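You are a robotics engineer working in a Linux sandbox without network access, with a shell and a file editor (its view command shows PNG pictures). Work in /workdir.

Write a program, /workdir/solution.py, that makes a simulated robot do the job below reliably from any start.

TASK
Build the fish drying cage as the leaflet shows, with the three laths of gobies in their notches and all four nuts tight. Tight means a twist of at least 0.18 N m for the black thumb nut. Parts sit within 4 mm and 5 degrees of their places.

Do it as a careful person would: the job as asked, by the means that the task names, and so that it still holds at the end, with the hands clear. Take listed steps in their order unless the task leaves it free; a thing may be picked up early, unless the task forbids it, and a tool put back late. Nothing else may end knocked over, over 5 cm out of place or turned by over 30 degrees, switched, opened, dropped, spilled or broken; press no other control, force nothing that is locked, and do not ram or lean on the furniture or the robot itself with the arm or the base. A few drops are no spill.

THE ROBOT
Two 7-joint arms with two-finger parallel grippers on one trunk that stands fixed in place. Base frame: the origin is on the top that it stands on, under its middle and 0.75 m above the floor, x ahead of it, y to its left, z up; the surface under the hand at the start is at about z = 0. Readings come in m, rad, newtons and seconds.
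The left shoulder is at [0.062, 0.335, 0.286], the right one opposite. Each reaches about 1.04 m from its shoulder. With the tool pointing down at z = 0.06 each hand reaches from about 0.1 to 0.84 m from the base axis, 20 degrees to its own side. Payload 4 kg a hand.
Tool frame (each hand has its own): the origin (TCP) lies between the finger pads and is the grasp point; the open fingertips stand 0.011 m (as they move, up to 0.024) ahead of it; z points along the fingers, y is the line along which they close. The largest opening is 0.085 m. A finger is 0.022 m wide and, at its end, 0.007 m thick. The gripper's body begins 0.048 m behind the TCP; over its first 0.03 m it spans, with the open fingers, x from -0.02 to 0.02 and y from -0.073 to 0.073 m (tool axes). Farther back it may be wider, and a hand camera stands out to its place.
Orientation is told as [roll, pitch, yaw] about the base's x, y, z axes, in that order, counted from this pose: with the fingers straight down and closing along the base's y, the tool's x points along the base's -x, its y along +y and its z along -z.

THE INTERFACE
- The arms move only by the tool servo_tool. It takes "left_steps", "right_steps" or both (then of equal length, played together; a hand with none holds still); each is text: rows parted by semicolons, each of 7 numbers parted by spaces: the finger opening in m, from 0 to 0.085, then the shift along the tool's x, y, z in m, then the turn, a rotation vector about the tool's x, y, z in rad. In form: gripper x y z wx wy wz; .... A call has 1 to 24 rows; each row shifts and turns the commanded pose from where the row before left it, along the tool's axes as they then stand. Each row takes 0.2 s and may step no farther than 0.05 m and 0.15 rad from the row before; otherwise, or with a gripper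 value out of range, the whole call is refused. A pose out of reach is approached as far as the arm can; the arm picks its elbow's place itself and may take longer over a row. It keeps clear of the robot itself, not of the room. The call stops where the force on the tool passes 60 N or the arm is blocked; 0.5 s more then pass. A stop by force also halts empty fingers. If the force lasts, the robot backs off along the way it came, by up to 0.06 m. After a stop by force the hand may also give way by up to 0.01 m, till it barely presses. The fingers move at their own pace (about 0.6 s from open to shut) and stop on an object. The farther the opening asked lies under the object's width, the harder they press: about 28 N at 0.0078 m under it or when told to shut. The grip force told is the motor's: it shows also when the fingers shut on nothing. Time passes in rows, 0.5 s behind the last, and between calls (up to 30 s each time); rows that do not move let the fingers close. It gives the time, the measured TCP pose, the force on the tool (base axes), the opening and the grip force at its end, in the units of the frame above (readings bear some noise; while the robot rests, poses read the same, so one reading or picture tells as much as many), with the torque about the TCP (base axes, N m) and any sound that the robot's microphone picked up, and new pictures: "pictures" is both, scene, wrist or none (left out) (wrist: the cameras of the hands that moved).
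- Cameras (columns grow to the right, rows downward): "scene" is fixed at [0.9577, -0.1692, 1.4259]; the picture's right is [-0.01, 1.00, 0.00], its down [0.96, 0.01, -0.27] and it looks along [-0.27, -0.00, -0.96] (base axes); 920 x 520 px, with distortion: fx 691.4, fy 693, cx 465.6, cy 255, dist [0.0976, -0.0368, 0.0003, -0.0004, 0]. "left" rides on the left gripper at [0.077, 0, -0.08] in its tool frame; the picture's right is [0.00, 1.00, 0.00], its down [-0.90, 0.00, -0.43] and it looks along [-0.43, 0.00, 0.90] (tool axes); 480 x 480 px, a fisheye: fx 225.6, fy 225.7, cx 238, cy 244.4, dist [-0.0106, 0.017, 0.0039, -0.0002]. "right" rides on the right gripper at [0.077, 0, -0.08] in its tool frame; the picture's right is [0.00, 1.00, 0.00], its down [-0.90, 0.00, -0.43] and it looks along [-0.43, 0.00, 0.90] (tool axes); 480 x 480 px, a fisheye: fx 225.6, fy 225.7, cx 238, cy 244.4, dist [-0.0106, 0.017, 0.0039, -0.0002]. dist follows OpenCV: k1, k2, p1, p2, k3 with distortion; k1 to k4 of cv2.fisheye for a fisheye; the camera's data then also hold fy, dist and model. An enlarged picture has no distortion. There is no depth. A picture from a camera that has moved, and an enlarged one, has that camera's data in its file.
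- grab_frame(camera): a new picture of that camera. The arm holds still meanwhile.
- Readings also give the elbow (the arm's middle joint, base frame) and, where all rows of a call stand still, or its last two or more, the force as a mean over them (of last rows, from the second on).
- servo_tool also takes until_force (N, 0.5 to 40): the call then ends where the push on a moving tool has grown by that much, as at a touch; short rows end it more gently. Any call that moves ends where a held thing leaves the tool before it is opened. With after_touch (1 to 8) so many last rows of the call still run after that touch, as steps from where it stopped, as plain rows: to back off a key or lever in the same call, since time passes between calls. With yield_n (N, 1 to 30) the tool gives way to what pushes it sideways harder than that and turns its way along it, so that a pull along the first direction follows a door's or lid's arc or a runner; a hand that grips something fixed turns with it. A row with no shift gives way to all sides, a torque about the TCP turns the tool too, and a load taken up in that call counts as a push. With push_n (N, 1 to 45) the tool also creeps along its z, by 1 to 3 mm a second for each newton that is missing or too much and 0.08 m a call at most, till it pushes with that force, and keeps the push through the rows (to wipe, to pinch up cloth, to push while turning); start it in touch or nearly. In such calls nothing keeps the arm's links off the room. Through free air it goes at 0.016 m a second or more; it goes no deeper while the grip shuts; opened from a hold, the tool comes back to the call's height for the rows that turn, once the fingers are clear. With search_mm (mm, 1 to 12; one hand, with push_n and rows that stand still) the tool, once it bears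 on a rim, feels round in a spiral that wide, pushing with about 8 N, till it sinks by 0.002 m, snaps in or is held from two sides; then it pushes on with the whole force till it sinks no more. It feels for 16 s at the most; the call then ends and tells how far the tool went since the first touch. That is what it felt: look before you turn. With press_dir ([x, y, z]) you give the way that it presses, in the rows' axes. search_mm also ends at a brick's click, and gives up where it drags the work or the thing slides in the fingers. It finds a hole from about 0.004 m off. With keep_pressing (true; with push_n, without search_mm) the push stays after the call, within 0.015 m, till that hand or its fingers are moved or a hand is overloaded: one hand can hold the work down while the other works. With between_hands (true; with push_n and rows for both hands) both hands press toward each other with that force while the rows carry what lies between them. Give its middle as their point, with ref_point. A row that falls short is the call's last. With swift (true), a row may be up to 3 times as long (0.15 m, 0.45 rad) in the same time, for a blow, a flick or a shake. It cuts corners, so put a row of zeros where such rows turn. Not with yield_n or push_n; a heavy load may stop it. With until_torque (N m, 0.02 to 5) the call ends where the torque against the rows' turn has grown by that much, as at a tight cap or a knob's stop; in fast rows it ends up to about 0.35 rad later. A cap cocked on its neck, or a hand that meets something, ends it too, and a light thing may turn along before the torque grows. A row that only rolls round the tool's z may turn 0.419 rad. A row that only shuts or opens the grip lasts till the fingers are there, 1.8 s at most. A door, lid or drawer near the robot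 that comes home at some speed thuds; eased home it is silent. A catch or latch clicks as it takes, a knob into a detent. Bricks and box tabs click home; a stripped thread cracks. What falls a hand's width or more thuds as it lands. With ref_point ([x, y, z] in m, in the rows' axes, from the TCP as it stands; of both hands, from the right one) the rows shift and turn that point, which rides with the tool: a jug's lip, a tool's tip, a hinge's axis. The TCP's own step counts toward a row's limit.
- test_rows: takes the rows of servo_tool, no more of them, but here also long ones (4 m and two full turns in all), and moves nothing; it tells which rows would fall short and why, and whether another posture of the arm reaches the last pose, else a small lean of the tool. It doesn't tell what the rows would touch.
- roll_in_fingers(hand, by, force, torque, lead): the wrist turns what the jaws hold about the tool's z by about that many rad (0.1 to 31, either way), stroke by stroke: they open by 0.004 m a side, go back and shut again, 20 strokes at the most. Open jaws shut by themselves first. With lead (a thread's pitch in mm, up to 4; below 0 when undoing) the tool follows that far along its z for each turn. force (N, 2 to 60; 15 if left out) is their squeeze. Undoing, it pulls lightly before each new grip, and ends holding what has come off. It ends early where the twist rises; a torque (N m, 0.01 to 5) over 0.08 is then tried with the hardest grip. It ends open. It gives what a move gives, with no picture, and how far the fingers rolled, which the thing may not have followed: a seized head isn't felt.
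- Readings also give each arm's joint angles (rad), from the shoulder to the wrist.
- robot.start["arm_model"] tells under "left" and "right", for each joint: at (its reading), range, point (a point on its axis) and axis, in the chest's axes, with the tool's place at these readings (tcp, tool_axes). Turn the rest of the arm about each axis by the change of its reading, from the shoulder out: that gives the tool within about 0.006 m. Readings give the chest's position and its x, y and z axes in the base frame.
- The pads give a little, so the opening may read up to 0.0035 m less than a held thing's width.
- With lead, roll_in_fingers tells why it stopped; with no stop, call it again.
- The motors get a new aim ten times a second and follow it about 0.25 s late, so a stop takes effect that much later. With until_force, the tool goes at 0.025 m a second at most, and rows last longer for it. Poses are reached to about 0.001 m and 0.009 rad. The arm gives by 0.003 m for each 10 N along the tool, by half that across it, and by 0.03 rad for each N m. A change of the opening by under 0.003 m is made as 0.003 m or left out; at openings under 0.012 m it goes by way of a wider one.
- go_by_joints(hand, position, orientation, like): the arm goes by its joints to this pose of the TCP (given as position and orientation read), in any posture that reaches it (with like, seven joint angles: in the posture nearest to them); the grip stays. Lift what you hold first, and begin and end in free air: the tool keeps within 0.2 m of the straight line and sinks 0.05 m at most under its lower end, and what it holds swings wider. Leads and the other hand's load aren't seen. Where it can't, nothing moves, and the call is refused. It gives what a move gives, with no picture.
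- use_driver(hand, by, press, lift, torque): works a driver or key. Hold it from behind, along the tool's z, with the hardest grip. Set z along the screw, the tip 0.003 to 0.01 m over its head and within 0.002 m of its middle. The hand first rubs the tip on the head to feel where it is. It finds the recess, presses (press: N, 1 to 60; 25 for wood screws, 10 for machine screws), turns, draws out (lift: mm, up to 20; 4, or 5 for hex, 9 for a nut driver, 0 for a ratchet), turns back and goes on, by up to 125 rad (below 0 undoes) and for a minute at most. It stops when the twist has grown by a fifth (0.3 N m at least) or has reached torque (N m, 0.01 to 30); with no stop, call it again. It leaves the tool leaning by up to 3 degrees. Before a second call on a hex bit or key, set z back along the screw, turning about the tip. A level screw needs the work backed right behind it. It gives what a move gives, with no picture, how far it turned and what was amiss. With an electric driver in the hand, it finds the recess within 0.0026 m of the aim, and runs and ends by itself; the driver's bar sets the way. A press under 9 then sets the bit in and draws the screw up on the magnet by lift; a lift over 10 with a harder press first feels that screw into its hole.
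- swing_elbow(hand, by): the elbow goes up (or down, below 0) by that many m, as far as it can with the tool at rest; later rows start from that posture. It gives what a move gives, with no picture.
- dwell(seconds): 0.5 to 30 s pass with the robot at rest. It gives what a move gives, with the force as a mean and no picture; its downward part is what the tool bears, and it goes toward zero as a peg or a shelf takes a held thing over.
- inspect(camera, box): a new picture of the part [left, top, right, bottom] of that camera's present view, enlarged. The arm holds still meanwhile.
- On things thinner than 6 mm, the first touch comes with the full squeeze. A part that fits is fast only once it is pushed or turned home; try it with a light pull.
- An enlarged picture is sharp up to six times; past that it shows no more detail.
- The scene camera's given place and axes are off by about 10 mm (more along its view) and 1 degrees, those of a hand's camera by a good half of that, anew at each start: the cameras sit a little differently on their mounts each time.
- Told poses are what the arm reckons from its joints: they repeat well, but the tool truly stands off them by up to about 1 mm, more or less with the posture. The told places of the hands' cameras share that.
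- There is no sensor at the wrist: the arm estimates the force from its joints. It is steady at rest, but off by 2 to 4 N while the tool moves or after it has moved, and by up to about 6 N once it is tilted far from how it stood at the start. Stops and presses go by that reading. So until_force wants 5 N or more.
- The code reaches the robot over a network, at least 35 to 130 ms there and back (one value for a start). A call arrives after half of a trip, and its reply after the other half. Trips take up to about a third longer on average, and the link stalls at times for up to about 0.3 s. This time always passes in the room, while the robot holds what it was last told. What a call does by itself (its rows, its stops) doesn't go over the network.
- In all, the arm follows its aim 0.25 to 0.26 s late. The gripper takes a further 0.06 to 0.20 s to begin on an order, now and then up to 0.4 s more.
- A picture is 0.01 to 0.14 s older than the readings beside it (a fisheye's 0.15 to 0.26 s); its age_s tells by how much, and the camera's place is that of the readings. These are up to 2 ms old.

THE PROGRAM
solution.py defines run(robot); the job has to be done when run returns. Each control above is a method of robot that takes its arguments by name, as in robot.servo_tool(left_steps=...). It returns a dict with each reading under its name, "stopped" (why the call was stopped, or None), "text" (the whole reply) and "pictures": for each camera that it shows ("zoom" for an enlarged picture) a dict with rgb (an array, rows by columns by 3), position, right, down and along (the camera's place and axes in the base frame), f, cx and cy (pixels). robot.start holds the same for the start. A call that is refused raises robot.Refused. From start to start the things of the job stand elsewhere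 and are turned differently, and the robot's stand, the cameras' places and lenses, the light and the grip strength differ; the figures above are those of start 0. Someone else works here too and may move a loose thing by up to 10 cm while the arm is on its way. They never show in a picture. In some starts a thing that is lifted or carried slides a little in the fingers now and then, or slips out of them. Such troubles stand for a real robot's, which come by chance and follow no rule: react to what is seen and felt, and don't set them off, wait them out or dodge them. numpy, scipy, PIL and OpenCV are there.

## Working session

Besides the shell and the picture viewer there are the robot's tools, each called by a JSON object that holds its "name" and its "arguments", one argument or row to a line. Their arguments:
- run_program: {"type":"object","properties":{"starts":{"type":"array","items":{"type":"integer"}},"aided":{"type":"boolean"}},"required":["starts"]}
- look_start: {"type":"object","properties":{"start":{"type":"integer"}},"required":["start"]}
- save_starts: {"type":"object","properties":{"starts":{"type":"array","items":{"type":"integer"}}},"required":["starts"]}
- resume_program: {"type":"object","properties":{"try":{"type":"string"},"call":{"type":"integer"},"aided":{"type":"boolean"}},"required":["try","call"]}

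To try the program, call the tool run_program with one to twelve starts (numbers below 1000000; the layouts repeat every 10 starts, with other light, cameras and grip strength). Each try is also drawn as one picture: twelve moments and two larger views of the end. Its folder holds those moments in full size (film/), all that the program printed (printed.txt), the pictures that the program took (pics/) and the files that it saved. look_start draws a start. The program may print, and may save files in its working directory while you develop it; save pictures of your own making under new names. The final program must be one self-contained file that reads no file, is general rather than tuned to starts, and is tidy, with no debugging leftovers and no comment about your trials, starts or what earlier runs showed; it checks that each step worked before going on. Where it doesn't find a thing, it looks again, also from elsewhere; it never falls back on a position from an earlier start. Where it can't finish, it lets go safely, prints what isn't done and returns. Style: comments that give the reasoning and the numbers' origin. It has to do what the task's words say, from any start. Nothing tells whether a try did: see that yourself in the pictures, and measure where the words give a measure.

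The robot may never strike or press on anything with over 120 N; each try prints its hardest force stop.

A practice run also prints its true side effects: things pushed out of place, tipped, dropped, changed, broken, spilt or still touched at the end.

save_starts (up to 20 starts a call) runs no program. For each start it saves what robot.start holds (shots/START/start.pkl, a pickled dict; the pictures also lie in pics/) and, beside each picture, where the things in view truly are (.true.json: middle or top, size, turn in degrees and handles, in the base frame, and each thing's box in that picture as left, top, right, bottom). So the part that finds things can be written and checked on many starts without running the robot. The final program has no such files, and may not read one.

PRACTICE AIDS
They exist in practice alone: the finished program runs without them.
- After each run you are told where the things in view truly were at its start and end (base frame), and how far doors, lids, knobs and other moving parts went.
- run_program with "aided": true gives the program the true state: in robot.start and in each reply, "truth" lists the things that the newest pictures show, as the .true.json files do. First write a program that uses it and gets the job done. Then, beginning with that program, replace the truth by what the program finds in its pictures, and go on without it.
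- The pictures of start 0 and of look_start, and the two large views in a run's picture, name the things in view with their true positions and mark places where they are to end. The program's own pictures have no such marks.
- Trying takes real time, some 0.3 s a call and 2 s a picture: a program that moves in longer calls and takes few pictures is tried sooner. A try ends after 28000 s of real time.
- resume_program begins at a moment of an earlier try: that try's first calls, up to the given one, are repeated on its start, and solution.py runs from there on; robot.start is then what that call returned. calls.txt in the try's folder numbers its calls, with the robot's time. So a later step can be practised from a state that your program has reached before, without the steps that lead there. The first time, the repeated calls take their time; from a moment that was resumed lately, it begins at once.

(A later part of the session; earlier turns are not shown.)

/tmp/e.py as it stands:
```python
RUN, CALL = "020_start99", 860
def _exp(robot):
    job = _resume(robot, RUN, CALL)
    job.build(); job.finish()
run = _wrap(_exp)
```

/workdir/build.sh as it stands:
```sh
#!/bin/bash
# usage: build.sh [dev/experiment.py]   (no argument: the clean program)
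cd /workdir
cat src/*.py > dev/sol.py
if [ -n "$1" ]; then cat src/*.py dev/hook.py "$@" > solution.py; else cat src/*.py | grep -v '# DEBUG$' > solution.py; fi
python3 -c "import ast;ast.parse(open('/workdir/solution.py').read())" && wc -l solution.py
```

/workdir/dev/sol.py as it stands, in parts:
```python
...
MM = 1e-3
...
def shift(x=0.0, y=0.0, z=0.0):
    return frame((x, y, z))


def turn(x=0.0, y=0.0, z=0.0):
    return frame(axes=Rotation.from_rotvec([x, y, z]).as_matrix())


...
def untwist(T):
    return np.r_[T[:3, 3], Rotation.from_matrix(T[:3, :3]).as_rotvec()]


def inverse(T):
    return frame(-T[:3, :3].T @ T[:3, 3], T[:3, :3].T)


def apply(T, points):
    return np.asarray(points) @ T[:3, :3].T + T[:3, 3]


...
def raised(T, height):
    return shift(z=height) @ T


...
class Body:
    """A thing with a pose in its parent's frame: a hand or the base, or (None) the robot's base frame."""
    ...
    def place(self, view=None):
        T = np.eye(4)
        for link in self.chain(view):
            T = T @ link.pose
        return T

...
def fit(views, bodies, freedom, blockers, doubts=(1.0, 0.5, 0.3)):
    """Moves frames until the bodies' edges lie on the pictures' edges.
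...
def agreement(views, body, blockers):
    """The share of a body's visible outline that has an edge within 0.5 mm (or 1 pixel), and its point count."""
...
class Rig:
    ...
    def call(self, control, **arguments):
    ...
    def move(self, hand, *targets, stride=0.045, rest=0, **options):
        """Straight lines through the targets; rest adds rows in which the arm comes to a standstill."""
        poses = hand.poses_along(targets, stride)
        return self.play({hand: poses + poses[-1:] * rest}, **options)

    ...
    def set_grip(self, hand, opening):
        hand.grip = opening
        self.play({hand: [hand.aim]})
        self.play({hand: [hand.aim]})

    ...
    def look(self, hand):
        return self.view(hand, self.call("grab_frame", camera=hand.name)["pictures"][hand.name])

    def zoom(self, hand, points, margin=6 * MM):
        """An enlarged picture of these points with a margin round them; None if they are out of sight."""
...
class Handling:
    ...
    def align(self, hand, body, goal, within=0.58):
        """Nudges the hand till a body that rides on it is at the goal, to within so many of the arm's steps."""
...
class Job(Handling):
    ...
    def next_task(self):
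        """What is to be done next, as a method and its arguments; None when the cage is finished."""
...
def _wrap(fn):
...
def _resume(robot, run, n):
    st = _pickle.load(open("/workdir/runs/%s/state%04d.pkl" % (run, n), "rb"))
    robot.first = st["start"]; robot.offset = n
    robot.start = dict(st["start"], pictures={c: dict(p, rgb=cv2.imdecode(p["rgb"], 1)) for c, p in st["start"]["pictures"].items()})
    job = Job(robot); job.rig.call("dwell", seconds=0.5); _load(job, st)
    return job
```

View /tmp/a.png

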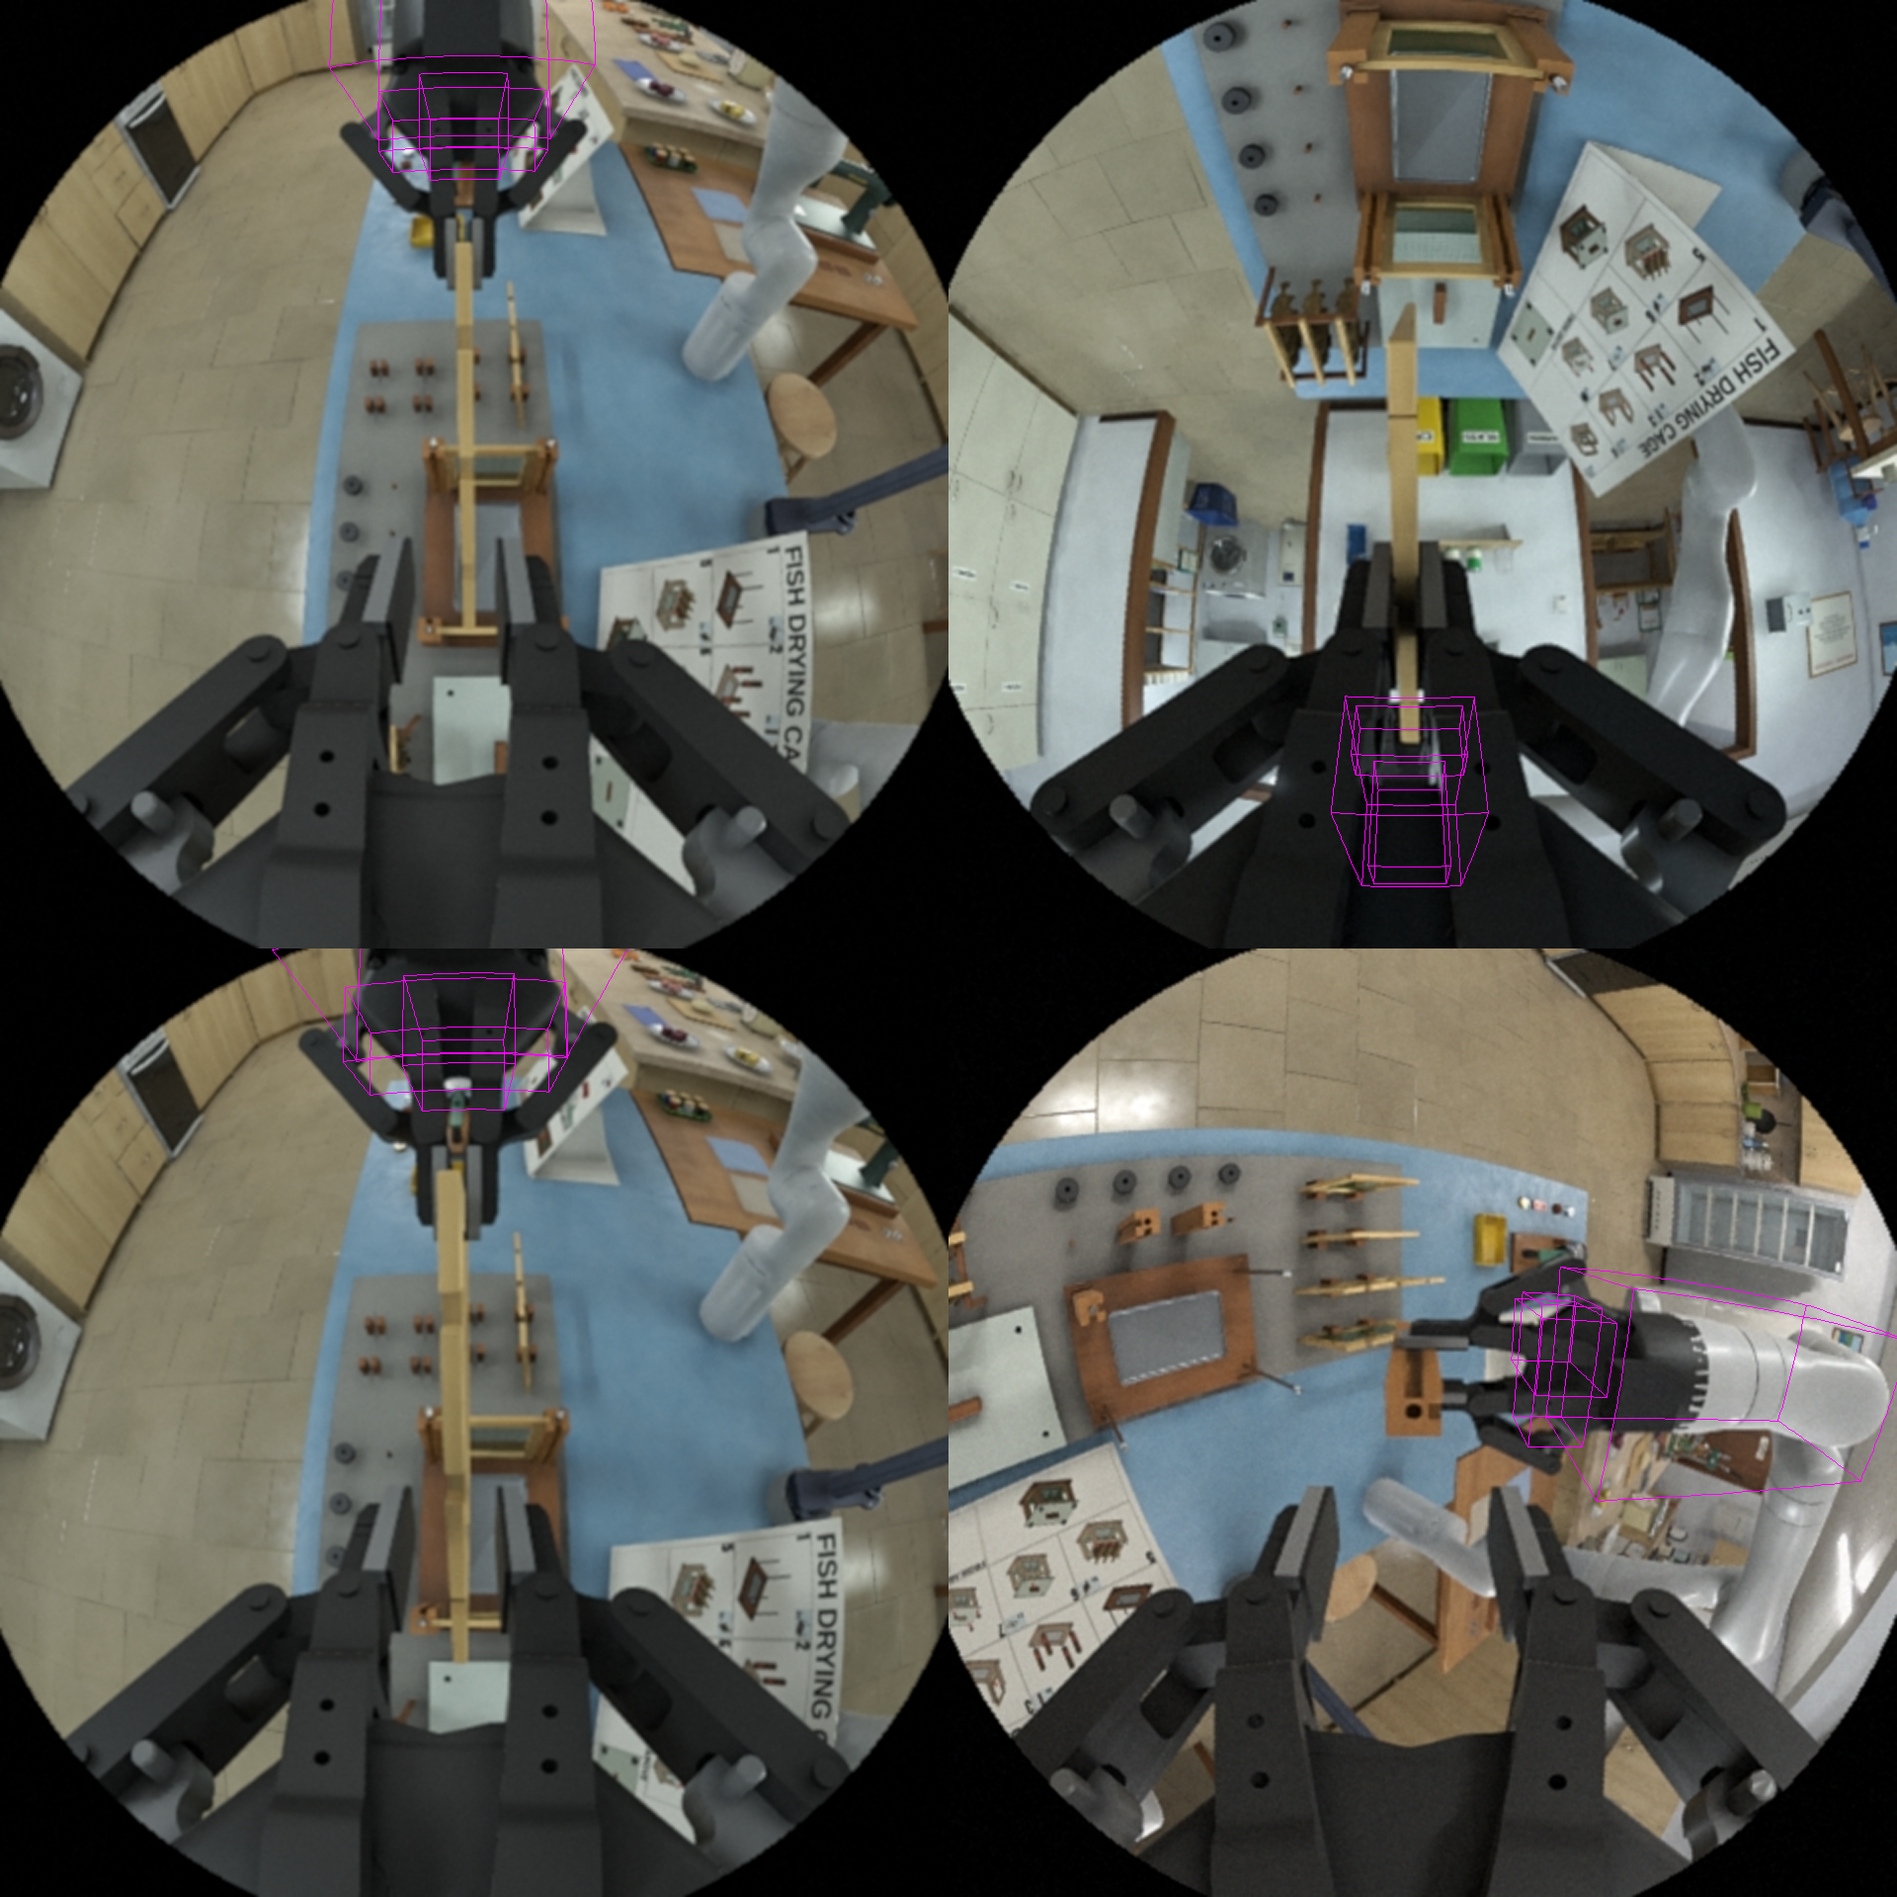

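```bash
cd /workdir && for s in 104 106 108 115; do echo "== $s"; grep -n "felt\|close .*panel\|SETBACK\|pick .*panel.*\|== state.*fill\|opening 0\|opening 1[0-9]" runs/023_start$s/notes.txt | awk -F: '{print}' | grep -B3 -A3 "felt" | cut -c1-170 | head -24; done
```

```text
== 104
186:#333 close short panel 0.91 (array([ 552.6, -164.4,   34.4]), 94)
188:== state 349 t 431.7 fill
191:#361 pick short panel right share 0.97 moved [ 0.2 -0.4 -0.6  2.2 -1.1 -1.3] [ 581.9 -224.5   29.2]
195:   felt [-0.2  0.5  3.   4.9 -1.4 -4.6] [-0.4  0.1  2.1]
196:   opening 0.0 32.8 [-1.4  1.5  7.4]
197:SETBACK #370 the fingers did not close on the short panel
206:#404 close short panel 0.92 (array([ 549. , -175.6,   35.2]), 85)
208:== state 420 t 551.0 fill
210:#430 pick short panel right share 0.98 moved [ 0.3  0.1 -0.7  3.9 -0.7 -1. ] [ 588.2 -229.8   29.5]
214:   felt [-0.1  0.8  3.3 -0.1  0.5  6.7] [0.8 0.4 3. ]
215:   opening 0.0 32.6 [0.7 1.7 5. ]
216:SETBACK #439 the fingers did not close on the short panel
225:#473 close short panel 0.91 (array([ 572. , -176.9,   31.5]), 95)
227:== state 489 t 667.8 fill
229:#499 pick short panel right share 0.94 moved [ 0.3  0.2 -0.6  0.6 -1.7 -0.1] [ 593.4 -240.3   25.7]
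233:   felt [ 0.2  0.4  2.7 -5.4 -0.5 -3.8] [-0.6 -0.3  3.3]
234:   opening 0.0 32.8 [1.2 1.2 4.7]
235:SETBACK #508 the fingers did not close on the short panel
246:#541 close short panel 0.92 (array([ 588.1, -187.9,   27.4]), 91)
248:== state 557 t 788.6 fill
251:#570 pick short panel right share 0.94 moved [ 0.3  1.5 -0.7  5.4 -0.2  2.5] [ 595.7 -254.7   26.5]
255:   felt [0.3 0.3 3.  1.2 3.1 1.5] [0.7 0.  2.9]
256:   opening 0.0 32.8 [1.4 1.7 3.8]
257:SETBACK #579 the fingers did not close on the short panel
== 106
225:#413 close long panel 0.92 (array([ 575. , -231.1,   40.8]), 89)
227:== state 430 t 551.7 fill
229:#439 pick long panel right share 0.94 moved [-0.8  0.7 -1.2 -0.3  0.8  3.1] [ 507.4 -230.1   39.1]
233:   felt [ 0.9 -0.   3.3  0.6 -6.  -8.3] [-0.8 -1.7  1. ]
234:   opening 0.0 19.0 [-0.9 -1.4  1.2]
235:SETBACK #448 the fingers did not close on the long panel
244:#481 close long panel 0.91 (array([ 576.4, -244.9,   40. ]), 88)
247:== state 500 t 685.4 fill
249:#509 pick long panel right share 0.94 moved [-0.5  0.4 -1.1 -0.7  0.7  0.8] [ 508.8 -244.3   37.6]
252:   felt [-0.3 -0.2  7.5 -3.1 -0.   3. ] [ 1.3 -0.9  1.5]
253:   opening 0.0 19.6 [ 0.8 -1.2  1. ]
254:SETBACK #518 the fingers did not close on the long panel
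264:#553 close long panel 0.92 (array([ 576.3, -245.3,   40.1]), 88)
267:== state 572 t 820.7 fill
269:#581 pick long panel right share 0.95 moved [-0.7  0.3 -1.2  1.   2.  -2.3] [ 508.7 -244.5   37.8]
273:   felt [ 0.4 -0.3  8.9 -1.1 -0.3 -3.2] [ 2.  -0.5  2.5]
274:   opening 0.0 17.8 [ 1.7 -0.5  1.9]
275:SETBACK #592 the fingers did not close on the long panel
284:#625 close long panel 0.92 (array([ 576.5, -249. ,   39.9]), 88)
287:== state 644 t 956.3 fill
289:#653 pick long panel right share 0.93 moved [-0.6  0.5 -1.  -1.3  1.4  2. ] [ 509.  -247.8   37.3]
293:   felt [-0.6 -0.5  9.5 -0.7  2.9 -1.6] [0.6 0.6 1.2]
294:   opening 0.0 19.3 [0.4 0.3 0.9]
295:SETBACK #664 the fingers did not close on the long panel
== 108
182:#312 close short panel 0.93 (array([ 550.9, -156.3,   34.5]), 91)
185:== state 330 t 407.7 fill
187:#340 pick short panel right share 0.93 moved [-0.1 -0.2 -0.6 -4.4  0.3 -3.2] [ 551.8 -223.4   33.6]
192:   felt [ -0.6   0.2   3.3   1.4   6.8 -10.3] [-0.5 -0.5  0. ]
193:   opening 0.0 34.9 [0.7 0.6 4.7]
194:SETBACK #351 the fingers did not close on the short panel
203:#385 close short panel 0.94 (array([ 549.6, -156.3,   34.5]), 89)
205:== state 401 t 526.9 fill
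207:#411 pick short panel right share 0.91 moved [ 0.  -0.1 -0.3  2.7 -0.5 -0. ] [ 550.3 -223.    33.9]
211:   felt [ 0.2  0.4  3.8  1.4 -6.6  4.4] [-0.5 -0.6  1.7]
212:   opening 0.0 36.0 [ 1.5 -1.3 -0.7]
213:SETBACK #420 the fingers did not close on the short panel
222:#454 close short panel 0.94 (array([ 548.1, -156.5,   33.1]), 90)
224:== state 470 t 645.1 fill
226:#481 pick short panel right share 0.98 moved [-0.5 -0.2  0.8 -3.7 -0.7 -5.1] [ 547.4 -222.2   33. ]
230:   felt [-0.7 -0.7  3.5 10.4 -4.4  0.7] [-0.4 -0.2  1.7]
231:   opening 0.0 36.5 [ 0.1 -0.3  1.1]
232:SETBACK #490 the fingers did not close on the short panel
241:#523 close short panel 0.94 (array([ 562.9, -155.9,   32.9]), 90)
243:== state 539 t 772.0 fill
246:#552 pick short panel right share 0.98 moved [ 0.1 -0.4  0.9 -1.8  3.5 -7.4] [ 562.  -221.5   32.1]
250:   felt [-0.2 -0.2  3.  -3.1  0.1  4.9] [-0.3 -0.8  1.4]
251:   opening 0.0 35.8 [-0.8 -1.3  5.9]
252:SETBACK #561 the fingers did not close on the short panel
== 115
200:#394 close short panel 0.93 (array([ 560.3, -437.1,   41.6]), 92)
202:== state 410 t 568.6 fill
205:#423 pick short panel right share 0.97 moved [-0.4  0.9 -0.4 -3.2  0.2  8.4] [ 493.4 -435.3   42.6]
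210:   felt [ 1.5  0.9  3.5  2.5 -1.   4.1] [0.9 1.1 1.1]
211:   opening 16.0 27.0 [1.2 0.3 1.9]
278:== state 581 t 798.9 fill
280:#588 pick long panel right share 0.94 moved [ 0.7 -0.3 -1.3  2.1 -0.6  6.2] [ 417.6 -464.2    8. ]
```

```bash
cd /workdir && cat > dev/exp_flat.py <<'EOF'
def _exp(robot):
    job = _resume(robot, RUN, CALL); rig = job.rig
    def close_on(hand, part, grasp, goal):
        before = goal @ shift(z=-0.035); goal0 = goal
        goal = goal @ shift(z=-3 * MM)
        rig.move(hand, before); rig.move(hand, goal, stride=0.006, rest=2, until_force=10)
        job.align(hand, hand, goal, within=1.3)
        tips = apply(hand.pose, [(0, 0, 0.024)])
        t = rig.move(hand, hand.aim @ shift(z=9 * MM), stride=0.001, until_force=6)
        def P(w): print(w, untwist(inverse(goal0) @ hand.pose) * 1e3, "aim z %.1f" % (untwist(inverse(goal0) @ hand.aim)[2] * 1e3), hand.force, "op %.1f sq %.1f" % (hand.opening * 1e3, hand.squeeze))
        P("felt %s" % t); V = [rig.zoom(hand, tips, 0.03)]
        if PRESS: rig.move(hand, hand.aim @ shift(z=PRESS * MM), rest=2); P("pressed")
        for g in GRIPS:
            rig.set_grip(hand, g * MM); P("grip %g" % g)
        V.append(rig.zoom(hand, tips, 0.03))
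        rig.move(hand, raised(hand.aim, 0.04), stride=0.005, rest=2); P("lifted")
        V.append(rig.zoom(hand, apply(hand.pose, [(0, 0, 0.024)]), 0.03))
        for g in LATER:
            rig.set_grip(hand, g * MM); P("later %g" % g)
        rig.move(hand, raised(hand.aim, 0.15), rest=2); rig.move(hand, hand.aim @ turn(x=0.5), hand.aim @ turn(y=0.5), hand.aim, rest=2); P("shaken")
        V.append(rig.look(hand))
        cv2.imwrite("flat.png", np.hstack([v.rgb for v in V])[..., ::-1])
        raise SystemError("done")
    job.close_on = close_on
    t = job.next_task(); t[0](*t[1:])
run = _wrap(_exp)
EOF
(echo 'RUN, CALL, PRESS, GRIPS, LATER = "023_start104", 349, 1.5, (20, 14), ()'; cat dev/exp_flat.py) > /tmp/e.py; ./build.sh /tmp/e.py; sed -n 348,352p runs/023_start104/calls.txt | cut -c1-150
```

```text
2411 solution.py
348 431.7 s grab_frame
349 431.8 s inspect
350 437.7 s servo_tool
351 439.4 s swing_elbow
352 444.5 s servo_tool
```

{"name": "resume_program", "arguments": {
  "try": "023_start104",
  "call": 349,
  "aided": true
}}

```text
start 104: the program ran to its end; ended at 466 s after 29 calls; force stops 0; side effects: none; picture: runs/024_start104/film.png
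truly, at the start (base frame, m): grooved post middle [0.608, -0.28, 0.076], turned 90.0 degrees; grooved post middle [0.608, -0.21, 0.076], turned 180.0 degrees; grooved post middle [0.608, -0.14, 0.076], turned 90.0 degrees; grooved post middle [0.608, -0.07, 0.076], turned 180.0 degrees; long gauze panel middle [0.423, -0.465, 0.074], turned 90.0 degrees; long gauze panel middle [0.498, -0.465, 0.074], turned 90.0 degrees; short gauze panel middle [0.572, -0.445, 0.075], turned 90.0 degrees; short gauze panel middle [0.647, -0.445, 0.075], turned 90.0 degrees; lath of gobies middle [0.675, 0.11, 0.07], turned 180.0 degrees; lath of gobies middle [0.63, 0.11, 0.07], turned 180.0 degrees; lath of gobies middle [0.585, 0.11, 0.07], turned 180.0 degrees; cage roof middle [0.46, 0.11, 0.025], turned 90.0 degrees; black thumb nut middle [0.67, -0.28, 0.016], turned 90.0 degrees; black thumb nut middle [0.67, -0.21, 0.016], turned 90.0 degrees; black thumb nut middle [0.67, -0.14, 0.016], turned 90.0 degrees; black thumb nut middle [0.67, -0.07, 0.016], turned 90.0 degrees
truly, at the end (base frame, m): grooved post middle [0.538, -0.275, 0.096], turned 90.0 degrees; grooved post middle [0.538, -0.075, 0.096], turned 180.0 degrees; grooved post middle [0.408, -0.275, 0.096], turned 0.0 degrees; grooved post middle [0.408, -0.075, 0.096], turned -90.0 degrees; long gauze panel middle [0.428, -0.465, 0.074], turned 90.0 degrees; long gauze panel middle [0.503, -0.465, 0.074], turned 90.0 degrees; short gauze panel middle [0.472, -0.275, 0.095], turned 180.0 degrees; short gauze panel middle [0.552, -0.166, 0.034], turned -152.0 degrees; lath of gobies middle [0.675, 0.11, 0.07], turned 180.0 degrees; lath of gobies middle [0.63, 0.11, 0.07], turned 180.0 degrees; lath of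 gobies middle [0.585, 0.11, 0.07], turned 180.0 degrees; cage roof middle [0.46, 0.11, 0.025], turned 90.0 degrees; black thumb nut middle [0.67, -0.28, 0.016], turned 90.0 degrees; black thumb nut middle [0.67, -0.21, 0.016], turned 90.0 degrees; black thumb nut middle [0.67, -0.14, 0.016], turned 90.0 degrees; black thumb nut middle [0.67, -0.07, 0.016], turned 90.0 degrees
felt True [ 0.1  0.8  0.2  4.1 -1.7 -0.4] aim z 0.2 [ 0.2 -0.3  2.7] op 34.7 sq 0.7
pressed [ 0.2  0.8  0.4  6.1  0.3 -0.5] aim z 1.7 [-0.5 -0.6  5.2] op 34.7 sq 1.2
grip 20 [ 1.2 -0.6 -0.5  6.1  2.3 -0.7] aim z 1.7 [0.6 1.6 6.6] op 19.9 sq 1.2
grip 14 [ 1.3 -0.2 -1.  -1.2  3.2 -2.7] aim z 1.7 [1.1 2.4 6.7] op 14.3 sq 0.9
lifted [ -5.2  -2.5 -37.   -2.9   0.3  -0.5] aim z -37.9 [0.7 0.3 0.8] op 14.0 sq 0.1
shaken [ -23.7  -12.8 -185.6    1.7   -4.3    4.8] aim z -186.4 [-0.1  0.8  0.3] op 14.0 sq 0.1
[ WARN:0@305.569] global loadsave.cpp:1063 imwrite_ Unsupported depth image for selected encoder is fallbacked to CV_8U.
SystemError: done
real s 34 cpu 3 {'dwell': 1, 'servo_tool': 23, 'swing_elbow': 1, 'grab_frame': 3, 'inspect': 5} calls 30
```

View /workdir/runs/024_start104/flat.png

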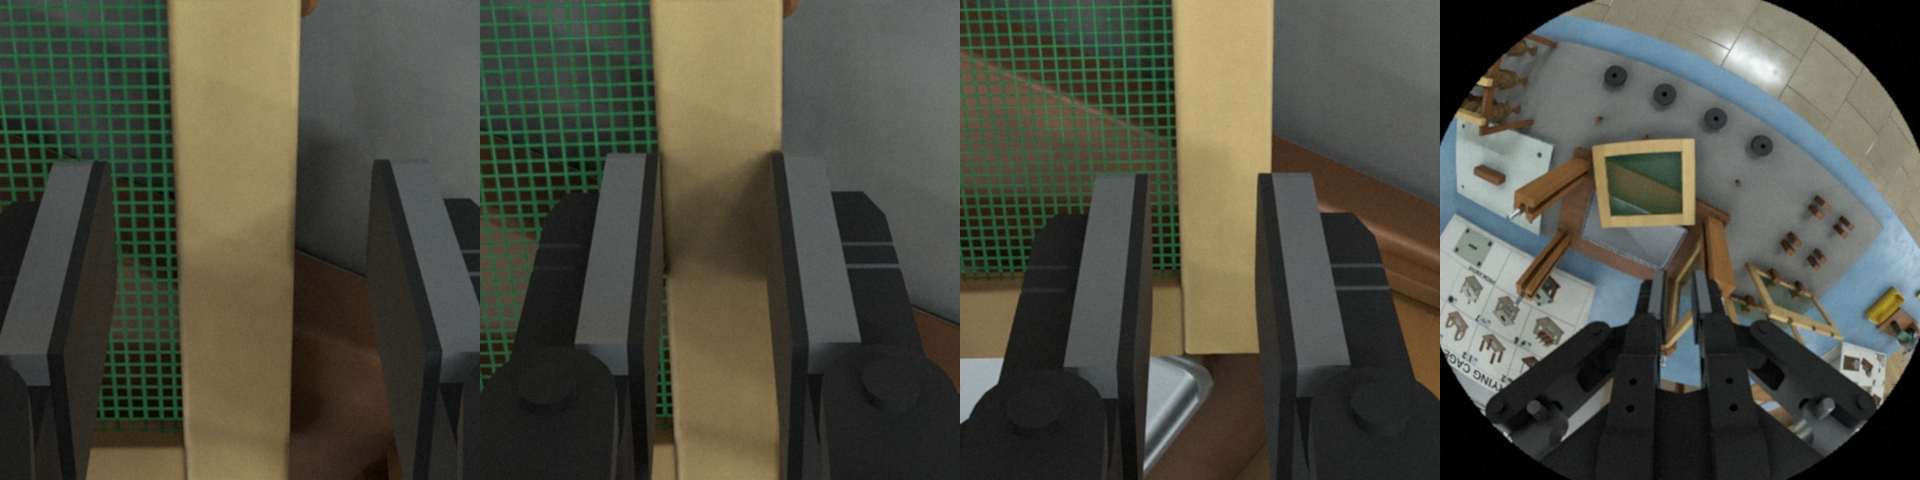

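```bash
cd /workdir && cat > dev/exp_flat.py <<'EOF'
def _exp(robot):
    job = _resume(robot, RUN, CALL); rig = job.rig
    def close_on(hand, part, grasp, goal):
        out = np.sign(apply(inverse(goal), apply(part.place(), part.shape.middle))[1]) * -1   # +1: the +y finger is outside
        inner = shift(0, -out * 8 * MM, 0.024)
        goal0 = goal
        goal = goal @ inner @ turn(x=out * TILT) @ inverse(inner) @ shift(z=DEEP * MM)
        hand.grip = OPEN * MM
        before = goal @ shift(z=-0.035)
        rig.move(hand, before); rig.move(hand, goal @ shift(z=-4 * MM), stride=0.006, rest=2, until_force=10)
        job.align(hand, hand, goal @ shift(z=-4 * MM), within=0.8)
        tips = apply(hand.pose, [(0, 0, 0.024)])
        t = rig.move(hand, hand.aim @ shift(z=4 * MM), rest=2)
        def P(w): print(w, untwist(inverse(goal0) @ hand.pose) * 1e3, "aim z %.1f" % (untwist(inverse(goal0) @ hand.aim)[2] * 1e3), hand.force, "op %.1f sq %.1f" % (hand.opening * 1e3, hand.squeeze))
        P("down %s" % out); V = [rig.zoom(hand, tips, 0.03)]
        for g in GRIPS:
            rig.set_grip(hand, g * MM); P("grip %g" % g)
        V.append(rig.zoom(hand, tips, 0.03))
        rig.move(hand, raised(hand.aim, 0.04), stride=0.005, rest=2); P("lifted")
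        V.append(rig.zoom(hand, apply(hand.pose, [(0, 0, 0.024)]), 0.03))
        rig.move(hand, raised(hand.aim, 0.2), rest=2); rig.move(hand, hand.aim @ turn(x=0.5), hand.aim @ turn(y=0.5), hand.aim, rest=2); P("shaken")
        V.append(rig.look(hand))
        cv2.imwrite("flat.png", np.hstack([v.rgb for v in V])[..., ::-1].astype(np.uint8))
        raise SystemError("done")
    job.close_on = close_on
    t = job.next_task(); t[0](*t[1:])
run = _wrap(_exp)
EOF
(echo 'RUN, CALL, TILT, DEEP, OPEN, GRIPS = "023_start104", 349, 0.1, 1.0, 24, (0,)'; cat dev/exp_flat.py) > /tmp/e.py; ./build.sh /tmp/e.py
```

```text
2412 solution.py
```

{"name": "resume_program", "arguments": {
  "try": "023_start104",
  "call": 349
}}

```text
start 104: the program ran to its end; ended at 463 s after 28 calls; force stops 0; side effects: none; picture: runs/025_start104/film.png
truly, at the start (base frame, m): grooved post middle [0.608, -0.28, 0.076], turned 90.0 degrees; grooved post middle [0.608, -0.21, 0.076], turned 180.0 degrees; grooved post middle [0.608, -0.14, 0.076], turned 90.0 degrees; grooved post middle [0.608, -0.07, 0.076], turned 180.0 degrees; long gauze panel middle [0.423, -0.465, 0.074], turned 90.0 degrees; long gauze panel middle [0.498, -0.465, 0.074], turned 90.0 degrees; short gauze panel middle [0.572, -0.445, 0.075], turned 90.0 degrees; short gauze panel middle [0.647, -0.445, 0.075], turned 90.0 degrees; lath of gobies middle [0.675, 0.11, 0.07], turned 180.0 degrees; lath of gobies middle [0.63, 0.11, 0.07], turned 180.0 degrees; lath of gobies middle [0.585, 0.11, 0.07], turned 180.0 degrees; cage roof middle [0.46, 0.11, 0.025], turned 90.0 degrees; black thumb nut middle [0.67, -0.28, 0.016], turned 90.0 degrees; black thumb nut middle [0.67,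 -0.21, 0.016], turned 90.0 degrees; black thumb nut middle [0.67, -0.14, 0.016], turned 90.0 degrees; black thumb nut middle [0.67, -0.07, 0.016], turned 90.0 degrees
truly, at the end (base frame, m): grooved post middle [0.538, -0.274, 0.096], turned 90.0 degrees; grooved post middle [0.538, -0.074, 0.096], turned -180.0 degrees; grooved post middle [0.408, -0.274, 0.096], turned 0.0 degrees; grooved post middle [0.408, -0.075, 0.096], turned -90.0 degrees; long gauze panel middle [0.428, -0.465, 0.074], turned 90.0 degrees; long gauze panel middle [0.503, -0.465, 0.074], turned 90.0 degrees; short gauze panel middle [0.472, -0.274, 0.095], turned -180.0 degrees; short gauze panel middle [0.553, -0.173, 0.034], turned -149.0 degrees; lath of gobies middle [0.675, 0.11, 0.07], turned 180.0 degrees; lath of gobies middle [0.63, 0.11, 0.07], turned 180.0 degrees; lath of gobies middle [0.585, 0.11, 0.07], turned 180.0 degrees; cage roof middle [0.46, 0.11, 0.025], turned 90.0 degrees; black thumb nut middle [0.67, -0.28, 0.016], turned 90.0 degrees; black thumb nut middle [0.67, -0.21, 0.016], turned 90.0 degrees; black thumb nut middle [0.67, -0.14, 0.016], turned 90.0 degrees; black thumb nut middle [0.67, -0.07, 0.016], turned 90.0 degrees
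down 1.0 [  0.2   1.9   0.9 102.2   0.5  -2.7] aim z 1.9 [-1.1 -0.7  3.7] op 23.4 sq 0.2
grip 0 [  2.2   2.   -3.7 102.2   9.4  -3.8] aim z 1.9 [0.4 0.2 9.9] op 0.0 sq 34.5
lifted [ -4.4  -0.3 -37.5 102.2   2.5  -3. ] aim z -37.7 [-0.9  0.3 -0.3] op 0.0 sq 34.3
shaken [ -29.5  -13.8 -235.6  100.2   -1.5   -2.5] aim z -235.6 [-0.5  0.   1.7] op 0.0 sq 34.6
SystemError: done
real s 30 cpu 2 {'dwell': 0, 'servo_tool': 18, 'swing_elbow': 1, 'grab_frame': 4, 'inspect': 6} calls 29
```

View /workdir/runs/025_start104/flat.png

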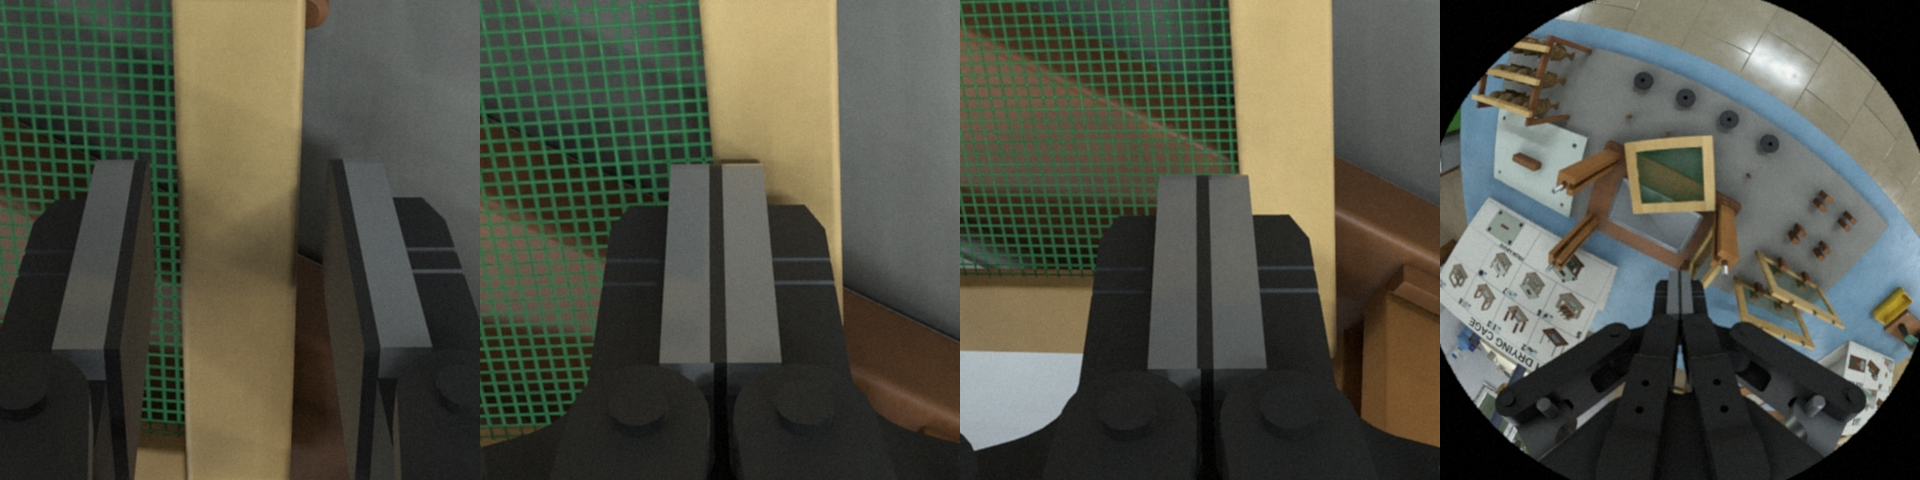

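```bash
cd /workdir && python3 - <<'EOF'
s=open('dev/exp_flat.py').read()
s=s.replace('''rig.set_grip(hand, g * MM); P("grip %g" % g)
        V.append(rig.zoom(hand, tips, 0.03))''','''rig.set_grip(hand, g * MM); V.append(rig.zoom(hand, tips, 0.02)); P("grip %g" % g)
            twin = Body(part.kind, part.place()); w = [rig.look(hand), V[-1]]; fit(w, [twin], {twin: (5, 5, 5, 100, 100, 100)}, rig.hands + [twin], (2, 1.5, 1, 0.7, 0.5)); print("    panel", untwist(inverse(part.place() @ grasp.pose @ shift(z=0.024)) @ twin.pose @ grasp.pose @ shift(z=0.024)) * 1e3)''')
s=s.replace('''np.hstack([v.rgb for v in V])''','''np.vstack([np.hstack([v.rgb for v in (V + V)[k:k + 4]]) for k in (0, 4)])''')
open('dev/exp_flat.py','w').write(s)
EOF
(echo 'RUN, CALL, TILT, DEEP, OPEN, GRIPS = "023_start104", 349, 0.1, 0.5, 24, (20.5,17.4,14.3,11,0)'; cat dev/exp_flat.py) > /tmp/e.py; ./build.sh /tmp/e.py
```

```text
2412 solution.py
```

{"name": "resume_program", "arguments": {
  "try": "023_start104",
  "call": 349
}}

```text
start 104: the program ran to its end; ended at 469 s after 44 calls; force stops 0; side effects: cage panel4 on the floor; picture: runs/026_start104/film.png
truly, at the start (base frame, m): grooved post middle [0.608, -0.28, 0.076], turned 90.0 degrees; grooved post middle [0.608, -0.21, 0.076], turned 180.0 degrees; grooved post middle [0.608, -0.14, 0.076], turned 90.0 degrees; grooved post middle [0.608, -0.07, 0.076], turned 180.0 degrees; long gauze panel middle [0.423, -0.465, 0.074], turned 90.0 degrees; long gauze panel middle [0.498, -0.465, 0.074], turned 90.0 degrees; short gauze panel middle [0.572, -0.445, 0.075], turned 90.0 degrees; short gauze panel middle [0.647, -0.445, 0.075], turned 90.0 degrees; lath of gobies middle [0.675, 0.11, 0.07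], turned 180.0 degrees; lath of gobies middle [0.63, 0.11, 0.07], turned 180.0 degrees; lath of gobies middle [0.585, 0.11, 0.07], turned 180.0 degrees; cage roof middle [0.46, 0.11, 0.025], turned 90.0 degrees; black thumb nut middle [0.67, -0.28, 0.016], turned 90.0 degrees; black thumb nut middle [0.67, -0.21, 0.016], turned 90.0 degrees; black thumb nut middle [0.67, -0.14, 0.016], turned 90.0 degrees; black thumb nut middle [0.67, -0.07, 0.016], turned 90.0 degrees
truly, at the end (base frame, m): grooved post middle [0.538, -0.275, 0.096], turned 90.0 degrees; grooved post middle [0.538, -0.075, 0.096], turned 180.0 degrees; grooved post middle [0.408, -0.275, 0.096], turned 0.0 degrees; grooved post middle [0.408, -0.075, 0.096], turned -90.0 degrees; long gauze panel middle [0.428, -0.465, 0.074], turned 90.0 degrees; long gauze panel middle [0.503, -0.465, 0.074], turned 90.0 degrees; short gauze panel middle [0.472, -0.275, 0.095], turned 180.0 degrees; short gauze panel middle [0.92, -0.216, -0.135], turned -94.0 degrees; lath of gobies middle [0.675, 0.11, 0.07], turned 180.0 degrees; lath of gobies middle [0.63, 0.11, 0.07], turned 180.0 degrees; lath of gobies middle [0.585, 0.11, 0.07], turned 180.0 degrees; cage roof middle [0.46, 0.11, 0.025], turned 90.0 degrees; black thumb nut middle [0.67, -0.28, 0.016], turned 90.0 degrees; black thumb nut middle [0.67, -0.21, 0.016], turned 90.0 degrees; black thumb nut middle [0.67, -0.14, 0.016], turned 90.0 degrees; black thumb nut middle [0.67, -0.07, 0.016], turned 90.0 degrees
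down 1.0 [ 0.1  2.1  0.6 98.7 -0.1  3.4] aim z 1.4 [-0.5 -0.6  3. ] op 23.4 sq 0.1
grip 20.5 [  0.2   1.4   0.5 102.9   0.5   1.2] aim z 1.4 [-0.6  1.3  3.9] op 20.6 sq 0.2
    panel [-0.1  0.4  0.3  1.8 -7.1 -3.6]
grip 17.4 [ -0.1   1.7   0.4 105.7   0.6   1.2] aim z 1.4 [-0.3  1.   4.1] op 17.8 sq 1.2
    panel [ 0.   0.2 -0.2 -1.9 -5.1 -7.9]
grip 14.3 [  0.1   2.2  -0.  105.1  -0.6   0.4] aim z 1.4 [-0.8  0.9  3.6] op 16.1 sq 19.5
    panel [-0.4 -0.2  1.   8.2 -9.6 -3.5]
grip 11 [  0.1   2.2  -0.  105.7  -0.7  -0.2] aim z 1.4 [-0.8  1.   3.6] op 16.1 sq 24.9
    panel [ -0.5  -0.2   1.    8.8 -10.   -3.9]
grip 0 [  0.1   2.2  -0.1 106.4  -1.   -0.8] aim z 1.4 [-0.7  0.9  3.6] op 16.1 sq 42.7
    panel [ -0.6  -0.3   1.3  10.9 -13.5  -2.3]
lifted [ -4.2  -0.  -37.6 103.4  -0.5   0.5] aim z -38.2 [-0.2  0.7 -0.5] op 16.1 sq 42.8
<run_path>.Trouble: stopped in row 8 (right hand): the held thing left the tool; the commanded pose is now the measured one
real s 55 cpu 2 {'dwell': 1, 'servo_tool': 37, 'swing_elbow': 1, 'grab_frame': 7, 'inspect': 8} calls 45
```

```bash
cd /workdir && python3 - <<'EOF'
s=open('dev/exp_flat.py').read()
a=s.index("        for g in GRIPS:"); b=s.index("        cv2.imwrite")
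s=s[:a]+'''        def where(w):
            twin = Body(part.kind, hand.pose @ inverse(goal) @ part.place()); T0 = twin.pose; vs = [rig.look(hand), rig.zoom(hand, apply(hand.pose, [(0, 0, 0.024)]), 0.03)]; V.append(vs[1])
            twin.pose = T0 = hand.pose @ inverse(goal0) @ part.place()
            fit(vs, [twin], {twin: (5, 5, 5, 100, 100, 100)}, rig.hands + [twin], (3, 2, 1.5, 1, 0.7, 0.5)); P(w)
            print("    panel in tips", untwist(inverse(hand.pose @ shift(z=0.024)) @ twin.pose @ grasp.pose @ shift(z=0.024)) * 1e3, "%.2f" % agreement(vs, twin, rig.hands + [twin])[0])
        for g in GRIPS:
            rig.set_grip(hand, g * MM); P("grip %g" % g)
        where("held")
        rig.move(hand, raised(hand.aim, 0.04), stride=0.005, rest=2); where("lifted")
        rig.call("dwell", seconds=5); where("waited")
        rig.move(hand, raised(hand.aim, 0.3), rest=2); where("high")
        try:
            rig.move(hand, hand.aim @ turn(x=0.5), hand.aim, rest=2); where("shaken x")
            rig.move(hand, hand.aim @ turn(y=0.5), hand.aim @ turn(x=-0.5), hand.aim, rest=2); where("shaken y")
        except Trouble as e: print(e)
'''+s[b:]
open('dev/exp_flat.py','w').write(s)
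EOF
(echo 'RUN, CALL, TILT, DEEP, OPEN, GRIPS = "023_start104", 349, 0.0, 0.7, 24, (20.5,17.4,14.3)'; cat dev/exp_flat.py) > /tmp/e.py; ./build.sh /tmp/e.py
```

```text
2420 solution.py
```

{"name": "resume_program", "arguments": {
  "try": "023_start104",
  "call": 349
}}

```text
start 104: the program ran to its end; ended at 471 s after 38 calls; force stops 0; side effects: none; picture: runs/027_start104/film.png
truly, at the start (base frame, m): grooved post middle [0.608, -0.28, 0.076], turned 90.0 degrees; grooved post middle [0.608, -0.21, 0.076], turned 180.0 degrees; grooved post middle [0.608, -0.14, 0.076], turned 90.0 degrees; grooved post middle [0.608, -0.07, 0.076], turned 180.0 degrees; long gauze panel middle [0.423, -0.465, 0.074], turned 90.0 degrees; long gauze panel middle [0.498, -0.465, 0.074], turned 90.0 degrees; short gauze panel middle [0.572, -0.445, 0.075], turned 90.0 degrees; short gauze panel middle [0.647, -0.445, 0.075], turned 90.0 degrees; lath of gobies middle [0.675, 0.11, 0.07], turned 180.0 degrees; lath of gobies middle [0.63, 0.11, 0.07], turned 180.0 degrees; lath of gobies middle [0.585, 0.11, 0.07], turned 180.0 degrees; cage roof middle [0.46, 0.11, 0.025], turned 90.0 degrees; black thumb nut middle [0.67, -0.28, 0.016], turned 90.0 degrees; black thumb nut middle [0.67, -0.21, 0.016], turned 90.0 degrees; black thumb nut middle [0.67, -0.14, 0.016], turned 90.0 degrees; black thumb nut middle [0.67, -0.07, 0.016], turned 90.0 degrees
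truly, at the end (base frame, m): grooved post middle [0.538, -0.275, 0.096], turned 90.0 degrees; grooved post middle [0.538, -0.075, 0.096], turned 180.0 degrees; grooved post middle [0.408, -0.275, 0.096], turned 0.0 degrees; grooved post middle [0.408, -0.075, 0.096], turned -90.0 degrees; long gauze panel middle [0.428, -0.465, 0.074], turned 90.0 degrees; long gauze panel middle [0.503, -0.465, 0.074], turned 90.0 degrees; short gauze panel middle [0.472, -0.275, 0.095], turned 180.0 degrees; short gauze panel middle [0.552, -0.165, 0.034], turned -153.0 degrees; lath of gobies middle [0.675, 0.11, 0.07], turned 180.0 degrees; lath of gobies middle [0.63, 0.11, 0.07], turned 180.0 degrees; lath of gobies middle [0.585, 0.11, 0.07], turned 180.0 degrees; cage roof middle [0.46, 0.11, 0.025], turned 90.0 degrees; black thumb nut middle [0.67, -0.28, 0.016], turned 90.0 degrees; black thumb nut middle [0.67, -0.21, 0.016], turned 90.0 degrees; black thumb nut middle [0.67, -0.14, 0.016], turned 90.0 degrees; black thumb nut middle [0.67, -0.07, 0.016], turned 90.0 degrees
down 1.0 [ 0.4  0.3 -0.9  3.7 -2.8 -2.3] aim z 0.7 [ 0.6 -0.3  4.8] op 23.4 sq 0.0
grip 20.5 [ 0.4 -0.8 -0.8  5.7 -0.8 -2.4] aim z 0.7 [1.  0.7 4.5] op 20.6 sq 0.6
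grip 17.4 [ 0.3 -0.8 -0.9  9.7 -0.8 -2.4] aim z 0.7 [0.2 0.7 4.4] op 17.8 sq 0.7
grip 14.3 [ 0.5 -0.6 -1.2  0.7 -4.8 -2.1] aim z 0.7 [0.2 0.4 6.2] op 14.0 sq 0.6
held [ 0.2 -0.1 -1.1  1.8 -3.1 -4.3] aim z 0.7 [0.2 0.4 6.2] op 14.0 sq 0.6
    panel in tips [ 0.1  1.   1.2  4.8 -2.5 -9.8] 0.86
lifted [ -4.6  -2.8 -39.6   1.7  -3.3  -3.3] aim z -38.9 [ 0.3  0.4 -0.3] op 14.0 sq 0.0
    panel in tips [-4.   0.1  0.3 25.7 15.7 -5.1] 0.60
waited [ -4.6  -2.8 -39.5   1.7  -3.4  -3.3] aim z -38.9 [ 0.1  0.4 -0.4] op 14.0 sq 0.1
    panel in tips [ -4.6   0.5   0.8  16.4 -68.2 -11.3] 0.56
high [ -40.7  -23.4 -336.5    1.6   -3.    -3.7] aim z -335.9 [-0.5 -0.1  0.8] op 14.0 sq 0.1
    panel in tips [ -1.2   1.    2.4  51.2 -63.1  -3.9] 0.40
a pose is out of reach
SystemError: done
real s 48 cpu 3 {'dwell': 5, 'servo_tool': 25, 'swing_elbow': 1, 'grab_frame': 7, 'inspect': 8} calls 39
```

```bash
cd /workdir && sed -i 's/raised(hand.aim, 0.3), rest=2/raised(hand.aim, 0.2), rest=2/' dev/exp_flat.py && (echo 'RUN, CALL, TILT, DEEP, OPEN, GRIPS = "023_start104", 349, 0.08, 0.7, 24, (20.5,17.4,14.3)'; cat dev/exp_flat.py) > /tmp/e.py; ./build.sh /tmp/e.py
```

```text
2420 solution.py
```

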